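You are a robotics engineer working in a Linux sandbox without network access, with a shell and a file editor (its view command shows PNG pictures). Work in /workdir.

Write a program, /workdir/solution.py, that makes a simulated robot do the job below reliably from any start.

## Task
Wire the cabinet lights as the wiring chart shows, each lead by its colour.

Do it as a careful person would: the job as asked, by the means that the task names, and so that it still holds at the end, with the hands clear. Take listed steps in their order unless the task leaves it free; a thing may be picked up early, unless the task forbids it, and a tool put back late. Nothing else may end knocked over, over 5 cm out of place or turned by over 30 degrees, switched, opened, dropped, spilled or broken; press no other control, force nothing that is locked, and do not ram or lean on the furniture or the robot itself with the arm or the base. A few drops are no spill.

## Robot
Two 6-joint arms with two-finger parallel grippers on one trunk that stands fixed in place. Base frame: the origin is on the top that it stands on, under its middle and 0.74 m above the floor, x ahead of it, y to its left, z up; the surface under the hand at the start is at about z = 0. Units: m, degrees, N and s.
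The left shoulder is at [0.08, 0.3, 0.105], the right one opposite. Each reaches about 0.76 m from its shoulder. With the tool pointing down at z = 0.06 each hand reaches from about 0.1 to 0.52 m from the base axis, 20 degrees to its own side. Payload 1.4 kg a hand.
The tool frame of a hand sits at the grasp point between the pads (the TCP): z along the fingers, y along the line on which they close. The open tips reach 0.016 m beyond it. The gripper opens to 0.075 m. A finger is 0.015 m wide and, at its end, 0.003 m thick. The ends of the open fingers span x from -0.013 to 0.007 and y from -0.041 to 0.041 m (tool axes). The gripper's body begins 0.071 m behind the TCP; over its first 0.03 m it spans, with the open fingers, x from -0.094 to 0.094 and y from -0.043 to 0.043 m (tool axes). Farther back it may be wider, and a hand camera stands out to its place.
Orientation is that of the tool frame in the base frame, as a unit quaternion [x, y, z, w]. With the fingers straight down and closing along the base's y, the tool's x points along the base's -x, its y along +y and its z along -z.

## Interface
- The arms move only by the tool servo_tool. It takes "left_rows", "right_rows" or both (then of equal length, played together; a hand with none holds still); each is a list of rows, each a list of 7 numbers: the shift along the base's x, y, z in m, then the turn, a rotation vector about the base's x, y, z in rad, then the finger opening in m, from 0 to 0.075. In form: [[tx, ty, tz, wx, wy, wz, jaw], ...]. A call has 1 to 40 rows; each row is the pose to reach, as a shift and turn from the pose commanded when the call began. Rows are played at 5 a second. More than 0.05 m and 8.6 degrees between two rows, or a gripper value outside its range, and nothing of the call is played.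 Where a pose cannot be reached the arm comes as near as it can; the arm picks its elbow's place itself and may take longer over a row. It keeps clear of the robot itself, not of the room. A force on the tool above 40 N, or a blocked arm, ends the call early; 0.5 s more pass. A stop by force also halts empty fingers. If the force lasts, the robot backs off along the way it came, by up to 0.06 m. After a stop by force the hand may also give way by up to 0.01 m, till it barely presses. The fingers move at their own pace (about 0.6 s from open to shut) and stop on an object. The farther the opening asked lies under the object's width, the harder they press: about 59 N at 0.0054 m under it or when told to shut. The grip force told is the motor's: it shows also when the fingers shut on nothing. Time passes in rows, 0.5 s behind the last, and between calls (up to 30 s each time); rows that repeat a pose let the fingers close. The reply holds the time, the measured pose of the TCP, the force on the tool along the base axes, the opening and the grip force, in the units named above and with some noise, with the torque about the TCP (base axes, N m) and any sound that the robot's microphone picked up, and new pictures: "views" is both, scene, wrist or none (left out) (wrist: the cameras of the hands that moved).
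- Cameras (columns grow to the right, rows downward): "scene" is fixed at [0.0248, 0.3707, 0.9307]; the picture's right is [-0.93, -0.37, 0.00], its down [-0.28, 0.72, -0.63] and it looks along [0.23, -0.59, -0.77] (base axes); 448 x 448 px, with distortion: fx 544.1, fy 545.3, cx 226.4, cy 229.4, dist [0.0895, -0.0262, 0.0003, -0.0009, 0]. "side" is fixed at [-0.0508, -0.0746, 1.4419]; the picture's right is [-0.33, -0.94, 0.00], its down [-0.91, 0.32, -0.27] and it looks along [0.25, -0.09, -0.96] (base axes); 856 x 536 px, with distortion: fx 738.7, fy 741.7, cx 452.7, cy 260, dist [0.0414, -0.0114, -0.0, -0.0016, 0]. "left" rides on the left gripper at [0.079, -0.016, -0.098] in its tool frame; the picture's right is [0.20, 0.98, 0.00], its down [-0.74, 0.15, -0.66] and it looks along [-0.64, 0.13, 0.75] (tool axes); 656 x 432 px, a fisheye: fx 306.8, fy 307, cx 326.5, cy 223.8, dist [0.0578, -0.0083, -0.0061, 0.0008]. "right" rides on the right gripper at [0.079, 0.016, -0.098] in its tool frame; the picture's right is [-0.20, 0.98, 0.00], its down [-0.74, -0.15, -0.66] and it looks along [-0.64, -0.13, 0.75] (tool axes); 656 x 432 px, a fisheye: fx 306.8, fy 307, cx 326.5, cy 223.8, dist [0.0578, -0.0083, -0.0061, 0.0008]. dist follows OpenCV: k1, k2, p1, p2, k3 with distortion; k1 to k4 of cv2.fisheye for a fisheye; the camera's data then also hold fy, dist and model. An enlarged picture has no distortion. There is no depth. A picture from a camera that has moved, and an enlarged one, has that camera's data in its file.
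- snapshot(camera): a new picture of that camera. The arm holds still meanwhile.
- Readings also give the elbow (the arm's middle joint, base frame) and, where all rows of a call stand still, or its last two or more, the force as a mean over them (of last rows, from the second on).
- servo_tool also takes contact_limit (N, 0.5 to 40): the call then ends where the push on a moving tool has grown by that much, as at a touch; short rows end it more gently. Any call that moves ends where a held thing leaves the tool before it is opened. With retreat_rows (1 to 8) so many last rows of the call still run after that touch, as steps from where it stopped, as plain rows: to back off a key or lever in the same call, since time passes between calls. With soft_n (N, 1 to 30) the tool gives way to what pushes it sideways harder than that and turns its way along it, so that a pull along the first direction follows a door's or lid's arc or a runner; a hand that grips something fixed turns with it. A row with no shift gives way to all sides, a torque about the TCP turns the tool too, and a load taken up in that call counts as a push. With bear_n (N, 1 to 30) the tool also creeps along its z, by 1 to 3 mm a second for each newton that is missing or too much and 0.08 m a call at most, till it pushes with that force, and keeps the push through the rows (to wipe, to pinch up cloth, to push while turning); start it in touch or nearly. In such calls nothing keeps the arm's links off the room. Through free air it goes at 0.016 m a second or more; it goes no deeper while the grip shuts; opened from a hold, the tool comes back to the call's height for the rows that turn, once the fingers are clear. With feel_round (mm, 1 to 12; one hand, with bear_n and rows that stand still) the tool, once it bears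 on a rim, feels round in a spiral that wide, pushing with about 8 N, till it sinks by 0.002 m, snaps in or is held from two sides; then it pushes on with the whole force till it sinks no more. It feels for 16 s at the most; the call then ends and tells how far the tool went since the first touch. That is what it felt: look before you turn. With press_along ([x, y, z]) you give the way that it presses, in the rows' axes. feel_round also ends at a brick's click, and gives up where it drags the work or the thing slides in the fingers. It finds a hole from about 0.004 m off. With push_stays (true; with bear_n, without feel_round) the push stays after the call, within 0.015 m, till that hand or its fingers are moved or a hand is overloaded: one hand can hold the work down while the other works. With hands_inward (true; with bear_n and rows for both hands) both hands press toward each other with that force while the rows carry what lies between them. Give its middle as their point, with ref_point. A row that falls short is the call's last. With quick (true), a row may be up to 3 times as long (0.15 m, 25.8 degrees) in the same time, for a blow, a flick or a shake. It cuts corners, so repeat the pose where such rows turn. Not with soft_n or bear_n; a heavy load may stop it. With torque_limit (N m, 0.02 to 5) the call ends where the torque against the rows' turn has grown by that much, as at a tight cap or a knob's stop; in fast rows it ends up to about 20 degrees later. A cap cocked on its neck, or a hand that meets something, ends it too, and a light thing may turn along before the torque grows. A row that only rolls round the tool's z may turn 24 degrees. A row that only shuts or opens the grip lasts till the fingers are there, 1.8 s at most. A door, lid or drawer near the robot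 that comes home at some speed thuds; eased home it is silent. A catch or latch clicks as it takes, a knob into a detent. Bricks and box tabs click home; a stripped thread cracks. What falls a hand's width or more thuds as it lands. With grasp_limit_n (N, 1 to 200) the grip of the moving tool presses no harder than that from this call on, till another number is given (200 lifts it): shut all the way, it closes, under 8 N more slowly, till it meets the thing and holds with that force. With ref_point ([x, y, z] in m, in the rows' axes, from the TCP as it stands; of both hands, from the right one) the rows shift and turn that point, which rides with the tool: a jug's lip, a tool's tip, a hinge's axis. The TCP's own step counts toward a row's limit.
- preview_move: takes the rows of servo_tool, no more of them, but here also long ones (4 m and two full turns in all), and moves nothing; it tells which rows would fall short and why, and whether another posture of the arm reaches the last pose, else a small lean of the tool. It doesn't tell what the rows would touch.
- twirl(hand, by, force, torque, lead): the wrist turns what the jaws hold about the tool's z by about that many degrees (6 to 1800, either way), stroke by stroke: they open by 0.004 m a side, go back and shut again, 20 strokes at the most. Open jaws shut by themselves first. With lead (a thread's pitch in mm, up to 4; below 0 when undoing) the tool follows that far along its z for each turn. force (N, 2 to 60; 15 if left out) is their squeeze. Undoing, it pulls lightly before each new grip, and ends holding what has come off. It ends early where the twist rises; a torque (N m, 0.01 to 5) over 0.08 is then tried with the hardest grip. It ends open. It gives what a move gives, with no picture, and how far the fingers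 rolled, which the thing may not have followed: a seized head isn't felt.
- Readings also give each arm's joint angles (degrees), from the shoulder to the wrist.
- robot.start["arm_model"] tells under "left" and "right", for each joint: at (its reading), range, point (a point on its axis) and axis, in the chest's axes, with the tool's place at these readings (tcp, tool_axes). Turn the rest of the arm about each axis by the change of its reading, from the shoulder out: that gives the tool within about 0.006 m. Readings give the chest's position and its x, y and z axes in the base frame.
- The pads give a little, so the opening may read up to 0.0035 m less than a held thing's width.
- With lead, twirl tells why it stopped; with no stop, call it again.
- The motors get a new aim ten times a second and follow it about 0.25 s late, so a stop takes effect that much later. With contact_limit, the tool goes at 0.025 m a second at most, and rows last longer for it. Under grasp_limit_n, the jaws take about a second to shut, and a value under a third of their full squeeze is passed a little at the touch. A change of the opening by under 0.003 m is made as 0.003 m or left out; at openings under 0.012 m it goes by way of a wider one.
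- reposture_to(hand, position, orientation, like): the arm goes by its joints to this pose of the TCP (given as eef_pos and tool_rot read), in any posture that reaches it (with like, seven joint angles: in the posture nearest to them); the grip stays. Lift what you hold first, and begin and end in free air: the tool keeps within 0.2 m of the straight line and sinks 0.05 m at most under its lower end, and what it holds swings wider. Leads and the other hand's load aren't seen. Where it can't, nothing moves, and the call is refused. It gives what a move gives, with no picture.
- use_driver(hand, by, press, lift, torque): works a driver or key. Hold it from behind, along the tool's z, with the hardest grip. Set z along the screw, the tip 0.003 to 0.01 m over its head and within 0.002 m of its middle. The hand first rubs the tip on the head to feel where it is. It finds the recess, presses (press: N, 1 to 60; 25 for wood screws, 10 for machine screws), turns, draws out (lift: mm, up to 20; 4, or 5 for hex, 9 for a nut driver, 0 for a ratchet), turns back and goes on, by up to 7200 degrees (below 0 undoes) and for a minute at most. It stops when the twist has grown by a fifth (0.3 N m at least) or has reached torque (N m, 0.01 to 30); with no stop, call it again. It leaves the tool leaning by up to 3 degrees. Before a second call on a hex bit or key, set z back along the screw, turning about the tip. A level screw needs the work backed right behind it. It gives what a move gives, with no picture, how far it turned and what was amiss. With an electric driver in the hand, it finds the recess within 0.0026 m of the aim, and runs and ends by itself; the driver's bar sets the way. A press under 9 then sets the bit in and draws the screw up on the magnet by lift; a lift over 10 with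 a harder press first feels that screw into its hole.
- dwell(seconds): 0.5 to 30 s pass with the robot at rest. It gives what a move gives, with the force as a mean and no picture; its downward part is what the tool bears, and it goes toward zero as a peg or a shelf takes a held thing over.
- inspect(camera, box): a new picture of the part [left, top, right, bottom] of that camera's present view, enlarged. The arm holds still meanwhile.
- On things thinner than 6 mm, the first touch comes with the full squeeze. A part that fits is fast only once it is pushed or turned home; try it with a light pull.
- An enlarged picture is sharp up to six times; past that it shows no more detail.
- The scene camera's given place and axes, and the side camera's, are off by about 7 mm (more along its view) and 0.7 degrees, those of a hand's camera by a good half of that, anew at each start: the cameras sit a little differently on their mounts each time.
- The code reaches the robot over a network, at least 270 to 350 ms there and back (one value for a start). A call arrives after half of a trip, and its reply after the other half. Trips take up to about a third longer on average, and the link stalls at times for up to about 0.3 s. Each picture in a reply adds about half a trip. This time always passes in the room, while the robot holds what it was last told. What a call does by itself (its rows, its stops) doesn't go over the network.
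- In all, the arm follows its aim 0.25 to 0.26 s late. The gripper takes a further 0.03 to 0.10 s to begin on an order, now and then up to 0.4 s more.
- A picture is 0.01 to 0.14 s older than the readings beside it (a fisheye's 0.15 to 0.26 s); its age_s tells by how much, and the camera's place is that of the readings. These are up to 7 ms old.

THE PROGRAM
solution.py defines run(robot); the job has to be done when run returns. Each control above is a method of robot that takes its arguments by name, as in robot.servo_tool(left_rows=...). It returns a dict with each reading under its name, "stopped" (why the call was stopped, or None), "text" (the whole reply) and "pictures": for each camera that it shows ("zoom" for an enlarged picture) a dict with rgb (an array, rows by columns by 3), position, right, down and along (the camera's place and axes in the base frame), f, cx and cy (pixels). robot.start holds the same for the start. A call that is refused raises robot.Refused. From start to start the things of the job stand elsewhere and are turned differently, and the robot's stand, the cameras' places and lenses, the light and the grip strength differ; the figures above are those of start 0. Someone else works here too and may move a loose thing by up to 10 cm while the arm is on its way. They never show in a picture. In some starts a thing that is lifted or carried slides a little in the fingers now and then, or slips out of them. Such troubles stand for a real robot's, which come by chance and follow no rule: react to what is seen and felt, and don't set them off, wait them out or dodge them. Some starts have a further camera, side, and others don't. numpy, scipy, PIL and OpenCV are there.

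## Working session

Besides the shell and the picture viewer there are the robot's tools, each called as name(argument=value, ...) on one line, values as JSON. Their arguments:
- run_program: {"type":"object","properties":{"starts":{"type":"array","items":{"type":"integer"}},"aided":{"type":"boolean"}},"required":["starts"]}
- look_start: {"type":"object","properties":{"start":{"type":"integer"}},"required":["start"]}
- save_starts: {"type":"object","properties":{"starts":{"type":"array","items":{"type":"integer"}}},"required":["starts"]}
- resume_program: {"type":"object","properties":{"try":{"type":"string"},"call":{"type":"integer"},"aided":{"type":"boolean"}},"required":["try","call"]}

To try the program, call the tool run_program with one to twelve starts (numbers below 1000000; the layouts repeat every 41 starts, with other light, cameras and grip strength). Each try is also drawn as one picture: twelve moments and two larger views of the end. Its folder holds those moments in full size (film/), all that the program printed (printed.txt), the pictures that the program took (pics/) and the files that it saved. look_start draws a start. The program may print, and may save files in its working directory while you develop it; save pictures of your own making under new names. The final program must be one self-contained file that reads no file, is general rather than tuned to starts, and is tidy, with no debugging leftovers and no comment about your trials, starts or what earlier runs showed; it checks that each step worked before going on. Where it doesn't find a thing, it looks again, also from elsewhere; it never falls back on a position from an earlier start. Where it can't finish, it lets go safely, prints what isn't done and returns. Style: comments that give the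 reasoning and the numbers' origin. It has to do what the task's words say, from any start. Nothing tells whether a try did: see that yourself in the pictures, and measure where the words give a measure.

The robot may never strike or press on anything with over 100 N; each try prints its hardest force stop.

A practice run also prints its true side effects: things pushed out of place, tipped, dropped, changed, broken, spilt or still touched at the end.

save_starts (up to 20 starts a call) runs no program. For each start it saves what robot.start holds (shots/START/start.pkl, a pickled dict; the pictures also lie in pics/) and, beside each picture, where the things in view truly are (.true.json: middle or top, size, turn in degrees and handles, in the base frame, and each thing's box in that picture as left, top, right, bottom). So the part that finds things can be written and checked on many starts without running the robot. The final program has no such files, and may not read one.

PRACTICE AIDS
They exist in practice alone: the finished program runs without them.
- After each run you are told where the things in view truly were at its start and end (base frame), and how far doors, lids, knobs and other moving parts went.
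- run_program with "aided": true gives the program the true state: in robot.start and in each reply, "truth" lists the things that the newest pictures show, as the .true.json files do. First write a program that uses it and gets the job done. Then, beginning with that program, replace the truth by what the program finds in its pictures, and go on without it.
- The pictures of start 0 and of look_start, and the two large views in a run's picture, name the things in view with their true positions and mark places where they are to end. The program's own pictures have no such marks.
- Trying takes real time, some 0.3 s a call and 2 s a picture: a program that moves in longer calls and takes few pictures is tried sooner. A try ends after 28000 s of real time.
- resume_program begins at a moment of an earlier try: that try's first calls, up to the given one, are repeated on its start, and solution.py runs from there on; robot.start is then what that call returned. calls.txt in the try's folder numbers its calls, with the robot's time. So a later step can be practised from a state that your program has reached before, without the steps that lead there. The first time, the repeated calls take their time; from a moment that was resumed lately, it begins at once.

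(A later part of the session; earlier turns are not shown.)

```bash
cd /workdir && ls . parts dev && wc -l parts/* && cat parts/p0_head.py parts/p1_geom.py
```

```text
.:
dev
parts
pics
runs
shots
solution.py
start0

dev:
G.pkl
G2.pkl
S.py
ba.py
ba2.py
ba3.py
build.sh
cam.py
data.py
dbg.py
e1.py
e10.py
e2.py
e3.py
e4.py
e5.py
e6.py
e7.py
e8.py
e9.py
kin.py
lib0.py
m.png
m2.png
mont.py
pre.py
t1.py
t10.py
t11.py
t2.py
t3.py
t4.py
t5.py
t6.py
t7.py
t8.py
t9.py
truth.py
x.pkl

parts:
p0_head.py
p1_geom.py
p2a_calib.py
p2b_fit.py
p3_rail.py
p4_plug.py
p6_arm.py
   11 parts/p0_head.py
  144 parts/p1_geom.py
  175 parts/p2a_calib.py
   82 parts/p2b_fit.py
  129 parts/p3_rail.py
  165 parts/p4_plug.py
  130 parts/p6_arm.py
  836 total
"""Wire the cabinet lights: plug each lead into the sockets that the chart gives."""
import cv2
import numpy as np
from scipy.ndimage import map_coordinates
from scipy.spatial.transform import Rotation

MM = 0.001
DEG = np.pi / 180
X, Y, Z = np.eye(3)
HANDS = ("left", "right")


# ---------------------------------------------------------------------------
# Poses and cameras
# ---------------------------------------------------------------------------

def rot(vector):
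    return cv2.Rodrigues(np.asarray(vector, float))[0]


def rotvec(matrix):
    return Rotation.from_matrix(matrix).as_rotvec()


def unit(v):
    return v / np.maximum(np.linalg.norm(v, axis=-1, keepdims=True), 1e-12)


def dot(a, b):
    return (a * b).sum(-1)


def wrap(angle):
    return (angle + np.pi) % (2 * np.pi) - np.pi


class Pose:
    """A place t and axes R (as columns)."""

    def __init__(self, t, R):
        self.t, self.R = np.asarray(t, float), np.asarray(R, float)

    def __matmul__(self, other):
        return Pose(self.t + self.R @ other.t, self.R @ other.R)

    def __call__(self, points):
        return np.asarray(points, float) @ self.R.T + self.t

    def inverse(self):
        return Pose(-self.R.T @ self.t, self.R.T)

    def moved(self, step, pivot=None):
        """Shifted by step[:3] and turned by step[3:] about the pivot."""
        pivot = self.t if pivot is None else pivot
        turn = rot(step[3:])
        return Pose(pivot + turn @ (self.t - pivot) + step[:3], turn @ self.R)

    def shifted(self, shift):
        return Pose(self.t + shift, self.R)

    def step_to(self, other):
        return np.r_[other.t - self.t, rotvec(other.R @ self.R.T)]


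def tool_axes(heading, lean):
    """Fingers down, leaning forward by lean, with the hand's camera looking along heading."""
    return rot(Z * heading) @ rot(-Y * lean) @ np.diag([-1.0, 1.0, -1.0])


class Picture:
    """A picture with its lens. pose starts as the camera's read place in the base frame."""

    def __init__(self, data):
        self.rgb = data["rgb"]
        axes = np.array([data["right"], data["down"], data["along"]], float).T
        self.pose = Pose(data["position"], Rotation.from_matrix(axes).as_matrix())
        self.f = np.array([data["f"], data.get("fy", data["f"])], float)
        self.centre = np.array([data["cx"], data["cy"]], float)
        self.fisheye = data.get("model") == "fisheye"
        self.dist = np.array(data["dist"], float) if self.fisheye else None
        # Logarithms make edges independent of exposure; blue against red tells the mat from all else.
        log = np.log(cv2.GaussianBlur(self.rgb.astype(np.float32), (0, 0), 0.7) + 12)
        self.light, self.blue = log.mean(2), log[..., 2] - log[..., 0]
        self.usable = np.zeros(self.rgb.shape[:2], np.uint8)
        self.usable[4:-4, 4:-4] = 1
        if self.fisheye:  # its image circle ends 1.14 f from the middle
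            v, u = np.indices(self.usable.shape)
            self.usable[np.hypot(u - self.centre[0], v - self.centre[1]) > 1.11 * self.f[0]] = 0

    def _bend(self, angle):
        k, a2 = self.dist, angle * angle
        return 1 + a2 * (k[0] + a2 * (k[1] + a2 * (k[2] + a2 * k[3])))

    def project(self, points):
        p = (np.asarray(points, float) - self.pose.t) @ self.pose.R
        if self.fisheye:
            r = np.hypot(p[..., 0], p[..., 1]) + 1e-12
            angle = np.minimum(np.arctan2(r, p[..., 2]), 1.5)
            return p[..., :2] * (angle * self._bend(angle) / r)[..., None] * self.f + self.centre
        return p[..., :2] / np.maximum(p[..., 2:], 1e-3) * self.f + self.centre

    def ray(self, pixels):
        p = (np.asarray(pixels, float) - self.centre) / self.f
        if self.fisheye:
            r = np.linalg.norm(p, axis=-1, keepdims=True) + 1e-12
            angle = r
            for _ in range(10):
                angle = r / self._bend(angle)
            p = np.concatenate([p * np.sin(angle) / r, np.cos(angle)], -1)
        else:
            p = unit(np.concatenate([p, np.ones_like(p[..., :1])], -1))
        return p @ self.pose.R.T

    def sees(self, pixels):
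        return sample(self.usable, pixels, order=0) > 0

    def blank_out(self, corners, margin):
        """Marks the convex solid with these corners as unusable, and margin (rad) round it."""
        share = np.linspace(0, 1, 5)[:, None, None, None]
        dense = (corners[:, None] * share + corners[None] * (1 - share)).reshape(-1, 3)
        hull = cv2.convexHull(np.clip(self.project(dense), -4000, 4000).astype(np.int32))
        cv2.fillConvexPoly(self.usable, hull, 0)
        cv2.polylines(self.usable, [hull], True, 0, int(2 * margin * self.f[0]) + 1)


def sample(image, pixels, order=1):
    return map_coordinates(image, [pixels[..., 1], pixels[..., 0]], order=order, mode="constant")


def normals(picture, points, along, outward):
    """Pixels of outline points, and there the unit directions along and out of the outline."""
    pixels = picture.project(points)
    tangent = unit(picture.project(points + 1e-4 * along) - pixels)
    normal = tangent[..., ::-1] * [1, -1]
    side = np.sign(dot(picture.project(points + 1e-4 * outward) - pixels, normal))
    return pixels, tangent, normal * side[..., None]


def slopes(image, pixels, tangent, normal, offsets):
    """The image's rise over 1.5 px across an outline, at these offsets from it."""
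    across = np.r_[offsets[0] - 0.75 + 0.5 * np.arange(len(offsets) + 3)]
    line = pixels[:, None] + across[None, :, None] * normal[:, None]
    profile = sum(sample(image, line + k * tangent[:, None]) for k in (-1, 0, 1)) / 3
    return profile[:, 3:] - profile[:, :-3]


def peaks(response, offsets):
    """Per row, the offset and the height of the highest true peak."""
    inner = response[:, 1:-1]
    inner = np.where((inner >= response[:, :-2]) & (inner >= response[:, 2:]), inner, 0)
    row, column = np.arange(len(response)), inner.argmax(1) + 1
    before, height, after = (response[row, column + k] for k in (-1, 0, 1))
    shift = 0.25 * (before - after) / np.minimum(before - 2 * height + after, -1e-9)
    return offsets[column] + np.clip(shift, -0.25, 0.25), inner.max(1)
```

```bash
cd /workdir && cat parts/p2a_calib.py parts/p2b_fit.py
```

```text
# ---------------------------------------------------------------------------
# The arms, and where they truly are
# ---------------------------------------------------------------------------

class Chain:
    """One arm's kinematics, from robot.start["arm_model"], in the base frame."""

    JOINTS = [0, 1, 3, 4, 5, 6]  # the third of the seven listed joints is fixed

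    def __init__(self, start, hand):
        model = start["arm_model"][hand]
        chest = Pose(start["chest position"], np.array(start["chest axes"]).T)
        self.rest = np.array(model["at"])[self.JOINTS] * DEG
        self.low, self.high = np.array(model["range"])[self.JOINTS].T * DEG
        self.points = chest(np.array(model["point"])[self.JOINTS])
        self.axes = unit(np.array(model["axis"])[self.JOINTS] @ chest.R.T)
        self.tool = chest @ Pose(model["tcp"], Rotation.from_matrix(np.array(model["tool_axes"]).T).as_matrix())

    def forward(self, angles):
        """The tool's pose, the joints' places, and the tool's shift and turn per joint angle."""
        link, points, axes = Pose(np.zeros(3), np.eye(3)), [], []
        for point, axis, turn in zip(self.points, self.axes, angles - self.rest):
            points.append(link(point))
            axes.append(link.R @ axis)
            R = rot(axis * turn)
            link = link @ Pose(point - R @ point, R)
        tool, points, axes = link @ self.tool, np.array(points), np.array(axes)
        return tool, points, np.r_[np.cross(axes, tool.t - points).T, axes.T]

    def solve(self, pose, angles=None):
        """Joint angles for a pose, and whether they reach it."""
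        angles = self.rest if angles is None else angles
        weight = np.array([1, 1, 1, 0.2, 0.2, 0.2])  # a radian counts as a hand's length
        for _ in range(40):
            tool, _, jacobian = self.forward(angles)
            miss, jacobian = weight * tool.step_to(pose), weight[:, None] * jacobian
            if np.linalg.norm(miss) < 0.3 * MM:
                return angles, True
            step = np.linalg.solve(jacobian.T @ jacobian + 1e-4 * np.eye(6), jacobian.T @ miss)
            angles = np.clip(angles + step * min(1, 0.4 / np.abs(step).max()), self.low, self.high)
        return angles, False

    def weight_torques(self, tool, points, jacobian):
        """Rough gravity torques; the links are taken as about a kilogram each."""
        middles = (points[1] + points[2]) / 2, (points[2] + points[3]) / 2, (points[5] + tool.t) / 2
        torques = np.zeros(6)
        for last, middle in zip((2, 3, 6), middles):
            torques[:last] += dot(jacobian[3:, :last].T, np.cross(middle - points[:last], -11 * Z))
        return torques


class Calibration:
    """A Kalman filter that turns motor readings into true poses in the rail's frame.

    Its state is the rail's place (x, y, turn) and, for each arm, six joint offsets, six
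    joint sags per N m, and the shift and turn of the camera on its mount.
    """

    SPREAD = np.r_[[2 * DEG] * 6, [0.1 * DEG] * 3, [0.8 * DEG] * 3, [3.5 * MM] * 3, [0.4 * DEG] * 3]
    # What no such model foretells, the play of the joints: the scatter of its residuals on the rail.
    PLAY = np.array([0.7 * MM] * 3 + [0.3 * DEG] * 3)

    def __init__(self, start):
        self.chains = {hand: Chain(start, hand) for hand in HANDS}
        self.part = {hand: slice(3 + 18 * i, 21 + 18 * i) for i, hand in enumerate(HANDS)}
        self.mounts = {hand: read_pose(start, hand).inverse() @ Picture(start["pictures"][hand]).pose
                       for hand in HANDS}
        self.state = np.zeros(39)
        self.spread = np.diag(np.r_[20 * MM, 20 * MM, 3 * DEG, self.SPREAD, self.SPREAD] ** 2)

    def rail(self):
        """The rail's frame in the base frame."""
        return Pose([*self.state[:2], 0], rot(Z * self.state[2]))

    def mount(self, hand):
        """The camera in the tool's frame."""
        return self.mounts[hand].moved(self.state[self.part[hand]][12:])

    def true_pose(self, hand, read, angles):
        """The tool in the rail's frame, and how its camera moves with the filter's state."""
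        chain, errors = self.chains[hand], self.state[self.part[hand]]
        ideal, points, jacobian = chain.forward(angles)
        torques = chain.weight_torques(ideal, points, jacobian)
        bent = chain.forward(angles + errors[:6] + errors[6:12] * torques)[0]
        to_rail = self.rail().inverse()
        tool = to_rail @ read.moved(ideal.step_to(bent))

        joints = np.r_[to_rail.R @ jacobian[:3], to_rail.R @ jacobian[3:]]
        lever = -tool.R @ self.mounts[hand].t
        mount = np.block([[tool.R, np.cross(tool.R.T, lever).T], [np.zeros((3, 3)), tool.R]])
        effect = np.zeros((6, 39))
        effect[:3, :2] = -to_rail.R[:, :2]
        effect[:, 2] = np.r_[-np.cross(Z, tool.t), -Z]
        effect[:, self.part[hand]] = np.c_[joints, joints * torques, mount]
        return tool, effect

    def reading_for(self, hand, target, angles=None):
        """The reading that puts the tool truly at target, its joint angles, and whether it is in reach."""
        rail = self.rail()
        read = goal = rail @ target
        for _ in range(2):
            angles, reached = self.chains[hand].solve(read, angles)
            read = read.moved((rail @ self.true_pose(hand, read, angles)[0]).step_to(goal))
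        return read, angles, reached

    def learn(self, effect, prior, found, posterior):
        """Takes in that a quantity with this prior spread turned out to be found +- posterior."""
        gain = self.spread @ effect.T @ np.linalg.inv(prior)
        self.state = self.state + gain @ found
        self.spread = self.spread - gain @ (prior - posterior) @ gain.T

    def learn_fingertips(self, hand, picture, opening):
        """Corrects the camera's place on the hand by where the two fingertips show."""
        picture.pose = self.mount(hand)
        tips = np.array([FINGER_TIP + side * Y * (opening / 2 + FINGER_END) for side in (-1, 1)])
        found = [find_fingertip(picture, tip) for tip in tips]
        if any(pixel is None for pixel in found):
            return False
        expected = picture.project(tips)
        effect = np.zeros((4, 39))
        for k in range(6):
            picture.pose = self.mount(hand).moved(1e-4 * np.eye(6)[k])
            effect[:, self.part[hand].start + 12 + k] = (picture.project(tips) - expected).ravel() / 1e-4
        noise = (0.002 * picture.f[0]) ** 2 * np.eye(4)  # 0.3 mm at the tips
        known = effect @ self.spread @ effect.T
        miss = (np.array(found) - expected).ravel()
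        if miss @ np.linalg.solve(known + noise, miss) > 30:
            return False
        self.learn(effect, known + noise, miss, np.zeros((4, 4)))
        return True


def read_pose(reply, hand):
    return Pose(reply[hand + "_eef_pos"], Rotation.from_quat(reply[hand + "_tool_rot"]).as_matrix())


# The finger, in the tool's frame, as its own camera and the other hand's show it. The near corner
# of its tip is the point that stands out in a picture; its far edge slopes away at 42 degrees.
FINGER_TIP = np.array([7, 0, 16]) * MM
FINGER_END = 2.2 * MM  # from the pad's face to the middle of the rounded end
FINGER_PARTS = [np.array(corners) * MM for corners in (
    [(7, 0, 16), (7, 3.3, 16), (-6, 0, 16), (-6, 3.3, 16), (7, 0, -6), (7, 6.5, -6), (-26, 0, -6)],
    [(7, 0, -6), (7, 6.5, -6), (-26, 0, -6), (7, 0, -75), (7, 26, -50), (7, 26, -75), (-68, 0, -50)])]
PALM = np.array([(x, y, z) for x in (8, 20) for y in (-48, 48) for z in (-64, -125)]) * MM


def find_fingertip(picture, tip):
    """The outermost pixel of the dark finger near where its tip is expected, against a lighter ground."""
    pixel = picture.project(tip)
    outward = unit(picture.project(tip + MM * Z) - pixel)
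    reach = 0.09 * picture.f[0]  # 12 mm at the tips: over three times the mount's error
    v, u = np.indices(picture.light.shape)
    near = np.hypot(u - pixel[0], v - pixel[1]) < reach
    finger, ground = np.percentile(picture.light[near], [4, 70])
    if ground < finger + 0.35:
        return None
    dark = (near & (picture.light < (finger + ground) / 2)
            & (picture.blue < np.percentile(picture.blue[near], 70) - 0.1))
    count, labels, stats, _ = cv2.connectedComponentsWithStats(dark.astype(np.uint8))
    if count < 2:
        return None
    pixels = np.argwhere(labels == 1 + stats[1:, cv2.CC_STAT_AREA].argmax())[:, ::-1]
    height = pixels @ outward
    cap = pixels[height > height.max() - 0.002 * picture.f[0] - 0.5].mean(0)
    cap = cap + outward * (height.max() - cap @ outward)
    return cap if np.linalg.norm(cap - pixel) < 0.85 * reach else None


def blank_out_hand(picture, tool, opening, margin):
    for side in (-1, 1):
        for part in FINGER_PARTS:
            picture.blank_out(tool((part + Y * opening / 2) * [1, side, 1]), margin)
    picture.blank_out(tool(PALM), margin)



# ---------------------------------------------------------------------------
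# Fitting a thing's outline to pictures
# ---------------------------------------------------------------------------
# The camera's pose is given, and corrected, in the frame of the thing.

EDGE_FULL = 0.15  # a rise of the logarithm over 1.5 px that counts as a clear edge


def pixel_motion(picture, points, pivot):
    """How the points' pixels move as the camera shifts and turns about the pivot: n x 2 x 6."""
    pixels = picture.project(points)
    steps = [-1e-5 * axis for axis in np.eye(3)] + [-1e-5 * np.cross(axis, points - pivot) for axis in np.eye(3)]
    return np.stack([(picture.project(points + step) - pixels) / 1e-5 for step in steps], -1)


def outline_guesses(model, picture, pivot, prior, random):
    """A few camera corrections that lay the model's outline on edges, searched over the prior's whole range."""
    points, along, out, contrast = model.outline(picture)
    if len(points) < 20:
        return []
    pixels, _, normal = normals(picture, points, along, out)
    motion = pixel_motion(picture, points, pivot)
    root = np.linalg.cholesky(prior)
    reach = np.median(np.linalg.norm(motion @ root, axis=(1, 2)))
    guesses, width = np.zeros((1, 6)), 1.3
    for blur in [b for b in (7, 4.5, 3, 2) if b < reach]:
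        trials = guesses[random.integers(len(guesses), size=2500)] + width * random.normal(size=(2500, 6))
        moved = (pixels + np.einsum("nij,kj->kni", motion @ root, trials)).astype(np.float32)
        rise = 0
        for channel, image in enumerate((picture.light, picture.blue)):
            smooth = cv2.GaussianBlur(image, (0, 0), blur)
            for axis in (0, 1):
                slope = cv2.Sobel(smooth, cv2.CV_32F, 1 - axis, axis, scale=blur / 8) * picture.usable
                rise = rise + cv2.remap(slope, moved, None, cv2.INTER_NEAREST) * contrast[:, channel] * normal[:, axis]
        score = np.tanh(rise / 0.2).sum(1) - 0.5 * dot(trials, trials)
        guesses, width = trials[np.argsort(-score)[:40]], min(0.6 * width, blur / reach)
    return [root @ guess for guess in guesses[:40:10]]


def settle_outline(model, pictures, start, pivot, prior, step, reaches):
    """Refines a camera correction on the nearest edges; gives it, its spread and the outline's agreement."""
    stiffness = np.linalg.inv(prior)
    for reach in reaches:
        rows, misses, weights, expected = [], [], [], 0
        for picture in pictures:
            picture.pose = start.moved(step, pivot)
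            points, along, out, contrast = model.outline(picture)
            if not len(points):
                continue
            pixels, tangent, normal = normals(picture, points, along, out)
            scale = 1 if picture.fisheye else 2  # an enlarged picture's edges are wider
            offsets = np.arange(-reach * scale, reach * scale + 0.1, 0.5)
            offset, height = peaks(contrast[:, :1] * slopes(picture.light, pixels, tangent, normal, offsets)
                                   + contrast[:, 1:] * slopes(picture.blue, pixels, tangent, normal, offsets), offsets)
            rows.append(np.einsum("ni,nij->nj", normal, pixel_motion(picture, points, pivot)) / scale)
            misses.append(offset / scale)
            weights.append(np.where(height > 0.25 * EDGE_FULL, np.minimum(height / EDGE_FULL, 1), 0))
            expected += len(points)
        if expected < 20:
            return step, prior, 0.0
        rows, misses, weights = map(np.concatenate, (rows, misses, weights))
        change, noise = np.zeros(6), max(0.3 * reach, 0.6)
        for _ in range(6):
            trust = weights / (noise ** 2 + 3 * (misses - rows @ change) ** 2)
            information = rows.T @ (rows * trust[:, None]) + stiffness
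            change = np.linalg.solve(information, rows.T @ (trust * misses) - stiffness @ step)
        step = step + change
    agreement = (weights * (np.abs(misses - rows @ change) < 0.8)).sum() / expected
    return step, np.linalg.inv(information), agreement


def fit_outline(model, pictures, start, pivot, prior):
    """The correction of the camera's pose that the model in its pictures asks for; searched in the first."""
    for picture in pictures:
        picture.pose = start
    guesses = outline_guesses(model, pictures[0], pivot, prior, np.random.default_rng(0))
    fits = [settle_outline(model, pictures[:1], start, pivot, prior, guess, (6, 4, 3, 2))
            for guess in [np.zeros(6)] + [guess for guess in guesses if guess.any()]]
    step = max(fits, key=lambda fit: fit[2] - 0.002 * fit[0] @ np.linalg.solve(prior, fit[0]))[0]
    return settle_outline(model, pictures, start, pivot, prior, step, (3, 2, 1.5))
```

```bash
cd /workdir && cat parts/p3_rail.py parts/p4_plug.py
```

```text
# ---------------------------------------------------------------------------
# The rail
# ---------------------------------------------------------------------------
# Its frame: the origin is on the table under the middle of the row of sockets, x goes into the
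# sockets, y to the left, z up. The sizes (mm) come from fitting this model to hand pictures of it.

BOARD_FRONT, BOARD_BACK, BOARD_END, BOARD_TOP = 2.3, 100.4, 430, 15.2
UNIT_TOP, SOCKET_HEIGHT, SOCKET_RADIUS = 43.3, 29.5, 2.8
# left end, right end, depth, rounding, finish
UNITS = [(410, 340.2, 70.5, 2.3, "metal"), (300, 150, 56, 3.3, "white"), (109.4, 9.6, 56, 3.3, "dark"),
         (-30.4, -229.6, 56.2, 2.3, "metal"), (-270, -399.5, 56.2, 2.3, "metal")]
DIFFUSERS = [(-38.2, -221.8), (-277.8, -391.9)]  # the bars' white strips: x from 24 to 50.2
SOCKETS = {"SPOT IN": 375, "DRIVER A": 264.5, "DRIVER B": 184.4, "DIMMER IN": 85.5, "DIMMER OUT": 33.6,
           "LONG BAR IN": -60.3, "LONG BAR LINK": -200, "SHORT BAR IN": -335}
# How lightness and blueness rise on crossing an outline outward.
CONTRASTS = {"board": (-0.5, 1.0), "metal": (1.0, -1.0), "dark": (1.0, 0.0), "bright": (-1.0, 0.0)}


def socket_place(name):
    return np.array([0, SOCKETS[name], SOCKET_HEIGHT]) * MM


class RailModel:
    """Points on the edges of the rail that can show as outlines."""

    def __init__(self):
        rows = []

        def edge(start, end, faces, kind, rounding=0.0, gap=5.0):
            start, end = np.array(start, float), np.array(end, float)
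            count = max(2, round(np.linalg.norm(end - start) / gap))
            for share in (np.arange(count) + 0.5) / count:
                rows.append([*(start + share * (end - start)), *unit(end - start), *faces[0], *faces[1],
                             rounding, *CONTRASTS[kind]])

        def circle(middle, radius, axis, count, kind):
            for angle in np.arange(count) * 2 * np.pi / count:
                out = rot(axis * angle) @ Y
                rows.append([*(middle + radius * out), *np.cross(axis, out), *out, *out, 0, *CONTRASTS[kind]])

        front, back, end, top = BOARD_FRONT, BOARD_BACK, BOARD_END, BOARD_TOP
        edge((front, end, 0), (front, -end, 0), (-X, -Z), "board", gap=7)
        edge((back, end, top), (back, -end, top), (X, Z), "board", gap=10)
        for side in (1, -1):
            edge((front, side * end, top), (back, side * end, top), (side * Y, Z), "board")
            edge((front, side * end, 0), (back, side * end, 0), (side * Y, -Z), "board")
            edge((front, side * end, 0), (front, side * end, top), (side * Y, -X), "board", gap=3)
        for left, right, depth, r, finish in UNITS:
            if finish == "white":  # too like the board to give an outline
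                continue
            left, right, near, far, low, high = left - r, right + r, 0.7 + r, depth - r, 15.7 + r, UNIT_TOP - r
            edge((near, left, low), (near, right, low), (-X, -Z), finish, r)
            edge((far, left, high), (far, right, high), (X, Z), finish, r)
            for y, out in ((left, Y), (right, -Y)):
                edge((near, y, low), (near, y, high), (out, -X), finish, r, gap=3)
                edge((far, y, low), (far, y, high), (out, X), finish, r)
                edge((near, y, high), (far, y, high), (out, Z), finish, r)
                edge((near, y, low), (far, y, low), (out, -Z), finish, r)
        for left, right in DIFFUSERS:
            for x, out in ((24, -X), (50.2, X)):
                edge((x, left, 44.6), (x, right, 44.6), (out, out), "bright")
            for y, out in ((left, Y), (right, -Y)):
                edge((24, y, 44.6), (50.2, y, 44.6), (out, out), "bright", gap=4)
        circle(np.array([44.1, SOCKETS["SPOT IN"], 44.6]), 21.1, Z, 28, "bright")  # the spot's lens
        for y in SOCKETS.values():
            circle(np.array([0, y, SOCKET_HEIGHT]), SOCKET_RADIUS, X, 12, "dark")
        rows = np.array(rows)
        self.points, self.along = rows[:, :3] * MM, rows[:, 3:6]
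        self.faces, self.rounding, self.contrast = (rows[:, 6:9], rows[:, 9:12]), rows[:, 12:13] * MM, rows[:, 13:]

    def outline(self, picture):
        """The outline points that the picture should show: places, directions, outward normals, contrasts."""
        eye = picture.pose.t
        out = unit(np.cross(self.along, self.points - eye))
        out *= np.sign(dot(out, self.faces[0] + self.faces[1]))[:, None]
        points = self.points + self.rounding * out
        shown = (dot(out, self.faces[0]) > -0.02) & (dot(out, self.faces[1]) > -0.02)
        shown &= (np.linalg.norm(points - eye, axis=1) < 0.45) & picture.sees(picture.project(points))
        for left, right, depth, _, _ in UNITS:  # hidden behind a unit, taken a little smaller for its rounding
            box = np.array([[1.8, right + 1.3, BOARD_TOP], [depth - 1.3, left - 1.3, UNIT_TOP - 1.3]]) * MM
            cuts = (box[:, None] - points) / (eye - points + 1e-12)
            enter, leave = cuts.min(0).max(1), cuts.max(0).min(1)
            shown &= ~((leave > enter) & (enter > 0.03))
        return points[shown], self.along[shown], out[shown], self.contrast[shown]


RAIL = RailModel()


def mat_blueness(picture):
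    """The mat is the one large blue thing; this is its blueness under the camera's colour cast."""
    blue = picture.blue[(picture.usable > 0) & (picture.blue > 0.1)]
    return float(np.median(blue)) if len(blue) > 500 else 0.4


def search_rail(pictures):
    """The rail's rough x, y and turn in the base frame, from pictures placed in that frame, best first.

    The pictures are laid flat at the units' half height and matched, at every turn, with a pale
    board that has a dark dimmer on it and mat before it and at its ends.
    """
    cell = 5 * MM
    xs, ys = np.arange(0.0, 0.9, cell), np.arange(-0.9, 0.9, cell)
    ground = np.stack(np.broadcast_arrays(xs[:, None], ys[None], 0.03), -1)
    mat, pale, dark = np.zeros((3, len(xs), len(ys)), np.float32)
    for picture in pictures:
        pixels = picture.project(ground)
        seen = picture.sees(pixels) & (np.linalg.norm(ground - picture.pose.t, axis=-1) < 0.5)
        level = mat_blueness(picture)
        blue = sample(picture.blue, pixels) - level
        light = sample(picture.light, pixels) - np.median(picture.light[picture.blue > level - 0.1])
        plain = seen & (blue < -0.2) & (blue > -0.8)
        mat += seen * np.where(blue > -0.2, 1, -1)
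        pale += seen * np.where(plain & (light > -0.5), 1, -1)
        dark += seen * np.where(plain & (light < -0.5), 1, -0.3)
    found = []
    offsets = np.stack(np.broadcast_arrays(np.arange(-95, 96)[:, None], np.arange(-95, 96)[None], 0), -1) * cell
    for turn in np.arange(-60, 61, 3) * DEG:
        x, y = np.moveaxis(offsets @ rot(Z * turn) / MM, -1, 0)[:2]
        dimmer = (x > 0) & (x < 60) & (y > UNITS[2][1]) & (y < UNITS[2][0])
        board = (x > 0) & (x < BOARD_BACK) & (np.abs(y) < BOARD_END)
        around = (x > -50) & (x < BOARD_BACK) & (np.abs(y) < BOARD_END + 40) & ~board
        score = sum(cv2.filter2D(layer, -1, weight.astype(np.float32), borderType=cv2.BORDER_CONSTANT)
                    for layer, weight in ((mat, around), (pale, 0.5 * (board & ~dimmer)), (dark, 2.0 * dimmer)))
        i, j = np.unravel_index(score.argmax(), score.shape)
        found.append((score[i, j], xs[i], ys[j], turn))
    return [np.array(place[1:]) for place in sorted(found, reverse=True)]



# ---------------------------------------------------------------------------
# The plugs
# ---------------------------------------------------------------------------
# A plug's frame: the origin is the middle of the body's front face, x runs out along the barrel.

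COLOURS = ("black", "grey", "red", "white")
PLUG_RADIUS, BODY_LENGTH, BARREL_LENGTH = 6 * MM, 24 * MM, 10 * MM
PLUG_TIP, PLUG_MIDDLE = X * BARREL_LENGTH, -X * BODY_LENGTH / 2


def lathe(profile):
    """Points on the rings of a turned solid; the profile lists x and radius in mm."""
    angles = np.arange(32) * np.pi / 16
    return np.array([(x, r * np.cos(a), r * np.sin(a)) for x, r in profile for a in angles]) * MM


class PlugModel:
    """The outline of a plug of one colour against the mat."""

    BODY = lathe([(0, 5.1), (-0.3, 5.65), (-1, 5.9), (-23, 5.9), (-23.7, 5.65), (-24, 5.1)])
    SLEEVE = lathe([(-24, 4.2), (-36, 2.9)])
    BARREL = lathe([(0, 2.75), (8.6, 2.75), (9.6, 2.3), (10, 1.6)])
    CABLE = lathe([(-35, 2.6), (-50, 4.5)])  # where it may be: it only hides
    # Every plug is less blue than the mat; black and white ones differ in lightness too.
    CONTRAST = {"black": (0.7, 0.7), "grey": (0.0, 2.0), "red": (0.0, 0.7), "white": (-0.7, 1.2)}

    def __init__(self, colour):
        self.contrast = self.CONTRAST[colour]

    def outline(self, picture):
        parts = self.BODY, self.SLEEVE, self.BARREL, self.CABLE
        pixels = [picture.project(part).astype(np.float32) for part in parts]
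        hulls = [cv2.convexHull(part, returnPoints=False)[:, 0] for part in pixels]
        points, along, out = [], [], []
        for k in (0, 1):
            corners = parts[k][hulls[k]]
            corners = np.r_[corners, corners[:1]]
            way = np.r_[0, np.cumsum(np.linalg.norm(np.diff(picture.project(corners), axis=0), axis=1))]
            marks = np.linspace(0, way[-1], 90 if k == 0 else 40, endpoint=False)
            before, here, after = (np.stack([np.interp(marks + d, way[:-1], corners[:-1, i], period=way[-1])
                                             for i in range(3)], -1) for d in (-way[-1] / 200, 0, way[-1] / 200))
            free = picture.sees(picture.project(here))
            for other in set(range(4)) - {k}:
                hull = pixels[other][hulls[other]]
                free &= [cv2.pointPolygonTest(hull, pixel.tolist(), True) < -1 for pixel in picture.project(here)]
            side = unit(np.cross(after - before, here - picture.pose.t))
            points.append(here[free])
            along.append(unit(after - before)[free])
            out.append((side * np.sign(dot(side, here - parts[k].mean(0)))[:, None])[free])
        points = np.concatenate(points)
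        return points, np.concatenate(along), np.concatenate(out), np.tile(self.contrast, (len(points), 1))


def fit_plug(colour, pictures, plug, spread, pivot=PLUG_MIDDLE):
    """A plug's pose, refined within this spread (shift and turn in its own axes), and the outline's agreement."""
    camera = pictures[0].pose
    start = plug.inverse() @ camera
    step, _, agreement = fit_outline(PlugModel(colour), pictures, start, pivot, np.diag(np.square(spread)))
    for picture in pictures:
        picture.pose = camera
    return camera @ start.moved(step, pivot).inverse(), agreement


def ramp(values, low, high):
    return np.clip((values - low) / (high - low), 0, 1)


def zone(xs, ys):
    return np.array([(x, y) for x in xs for y in ys]) * MM


class TableView:
    """A picture laid flat on the table before the rail, a millimetre a cell, and sorted by colour."""

    RANGE = 320  # cells from the camera's foot
    # Strips along a plug, counted from the middle of its body: on it, and just clear of it.
    BODY, BESIDE = zone(range(-10, 11, 4), (3.2, 4.2)), zone(range(-14, 15, 4), (10,))
    SLEEVE, CABLE, NECK = zone((-22, -19, -16), (-2, 0, 2)), zone(range(-41, -26, 3), (0,)), zone((-31, -27, -23), (6,))

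    def __init__(self, picture):
        self.eye = eye = picture.pose.t
        self.corner = np.round(eye[:2] / MM) - self.RANGE
        cells = np.moveaxis(np.indices((2 * self.RANGE,) * 2), 0, -1)
        places = np.dstack([(cells + self.corner) * MM, np.full(cells.shape[:2], PLUG_RADIUS)])
        pixels = picture.project(places).astype(np.float32)
        light, blue, usable = (cv2.remap(image, pixels, None, cv2.INTER_LINEAR)
                               for image in (picture.light, picture.blue, picture.usable))
        ground = eye + (places - eye) * eye[2] / (eye[2] - PLUG_RADIUS)
        on_board = (ground[..., 0] > 0) & (np.abs(ground[..., 1]) < (BOARD_END + 10) * MM)
        steep = np.linalg.norm(places - eye, axis=-1) < 2.1 * eye[2]  # flatter views smear a plug too much
        self.seen = (usable > 0) & ~on_board & steep

        # The mat's own look, which light and shade change from place to place, is a wide
        # mean over what is most like it.
        mat = self.seen & (blue > (np.percentile(blue[self.seen], 70) if self.seen.any() else 0) - 0.15)
        for _ in range(3):
            share = cv2.blur(mat.astype(np.float32), (51, 51)) + 0.02
            mat_light, mat_blue = ((cv2.blur(image * mat, (51, 51)) + 0.02 * (image * mat).sum() / max(mat.sum(), 1))
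                                   / share for image in (light, blue))
            lighter, greyer = light - mat_light, mat_blue - blue
            mat = self.seen & (np.abs(lighter) < 0.25) & (greyer < 0.07)

        # Against the mat, in logarithms: black is 0.9 darker, white 0.55 lighter, grey as light as the
        # mat; these three are 0.1 to 0.3 less blue, and red 1.2. The limits lie about half way.
        red = ramp(greyer, 0.45, 0.8)
        black, white = ramp(-lighter, 0.4, 0.7) * (1 - red), ramp(lighter, 0.15, 0.35) * (1 - red)
        fringes = cv2.dilate(np.maximum(red, np.maximum(black, white)), np.ones((3, 3)))
        grey = ramp(greyer, 0.04, 0.12) * (1 - fringes)
        self.maps = {name: (layer * self.seen).astype(np.float32)
                     for name, layer in zip(COLOURS, (black, grey, red, white))}

    def read(self, layer, points):
        return sample(layer, (points[..., :2] / MM - self.corner)[..., ::-1])

    def match(self, layer, wide, middles, headings):
        """How much like a plug the layer is at each of these places and headings: 1 at best."""
        view = np.r_[middles.mean(0), PLUG_RADIUS] - self.eye
        axis = np.c_[np.cos(headings), np.sin(headings), 0 * headings]
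        across = unit(np.cross(axis, view))
        across = across - view * across[:, 2:] / view[2]  # a round thing seen aslant lies wider on the table

        def mean(image, strip):
            offsets = strip[:, :1] * axis[:, None, :2] + strip[:, 1:] * across[:, None, :2]
            return self.read(image, middles[:, None, None] + offsets).mean(-1)

        def sides(image, strip):
            return np.array([mean(image, strip * [1, side]) for side in (-1, 1)])

        tail, head = mean(wide, self.CABLE), mean(wide, -self.CABLE)
        unseen = 1 - sides(self.seen.astype(np.float32), self.BESIDE).min(0)
        return (0.7 * sides(layer, self.BODY).min(0) + 0.2 * tail - 0.3 * head - 0.2 * unseen
                + 0.1 * (mean(layer, self.SLEEVE) - mean(layer, -self.SLEEVE))
                - 0.4 * sides(layer, self.BESIDE).max(0) - 0.3 * sides(layer, self.NECK).mean(0))

    def plugs(self, colour):
        """The loose plugs of a colour, each as its score and its pose, best first."""
        layer = self.maps[colour]
        wide = cv2.dilate(layer, np.ones((3, 3)))  # a cable may bend away a little
        thick = cv2.GaussianBlur(layer, (0, 0), 4.5)
        grid, found = zone(range(-3, 4), range(-3, 4)), []
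        for _ in range(10):
            cell = np.array(np.unravel_index(thick.argmax(), thick.shape))
            if thick[tuple(cell)] < 0.5:
                break
            cv2.circle(thick, cell[::-1].tolist(), 18, 0, -1)
            middle, heading = (cell + self.corner) * MM, 0.0
            for gap, turns in ((2.0, np.arange(0, 360, 12)), (0.7, np.arange(-9, 10, 3))):
                middles, headings = middle + gap * grid, heading + turns * DEG
                scores = self.match(layer, wide, middles, headings)
                i, j = np.unravel_index(scores.argmax(), scores.shape)
                middle, heading = middles[i], headings[j]
            if scores[i, j] > 0.45:
                R = rot(Z * heading)
                found.append((float(scores[i, j]), Pose(np.r_[middle, PLUG_RADIUS] - R @ PLUG_MIDDLE, R)))
        found.sort(key=lambda pair: -pair[0])
        return [(score, plug) for k, (score, plug) in enumerate(found)
                if not any(overlap(plug, better) for _, better in found[:k])]


def overlap(plug, other):
    """Whether two plugs would lie in each other."""
    line = np.outer(np.linspace(-30 * MM, 0, 7), X)
    return np.linalg.norm(plug(line)[:, None] - other(line), axis=-1).min() < 8 * MM
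```

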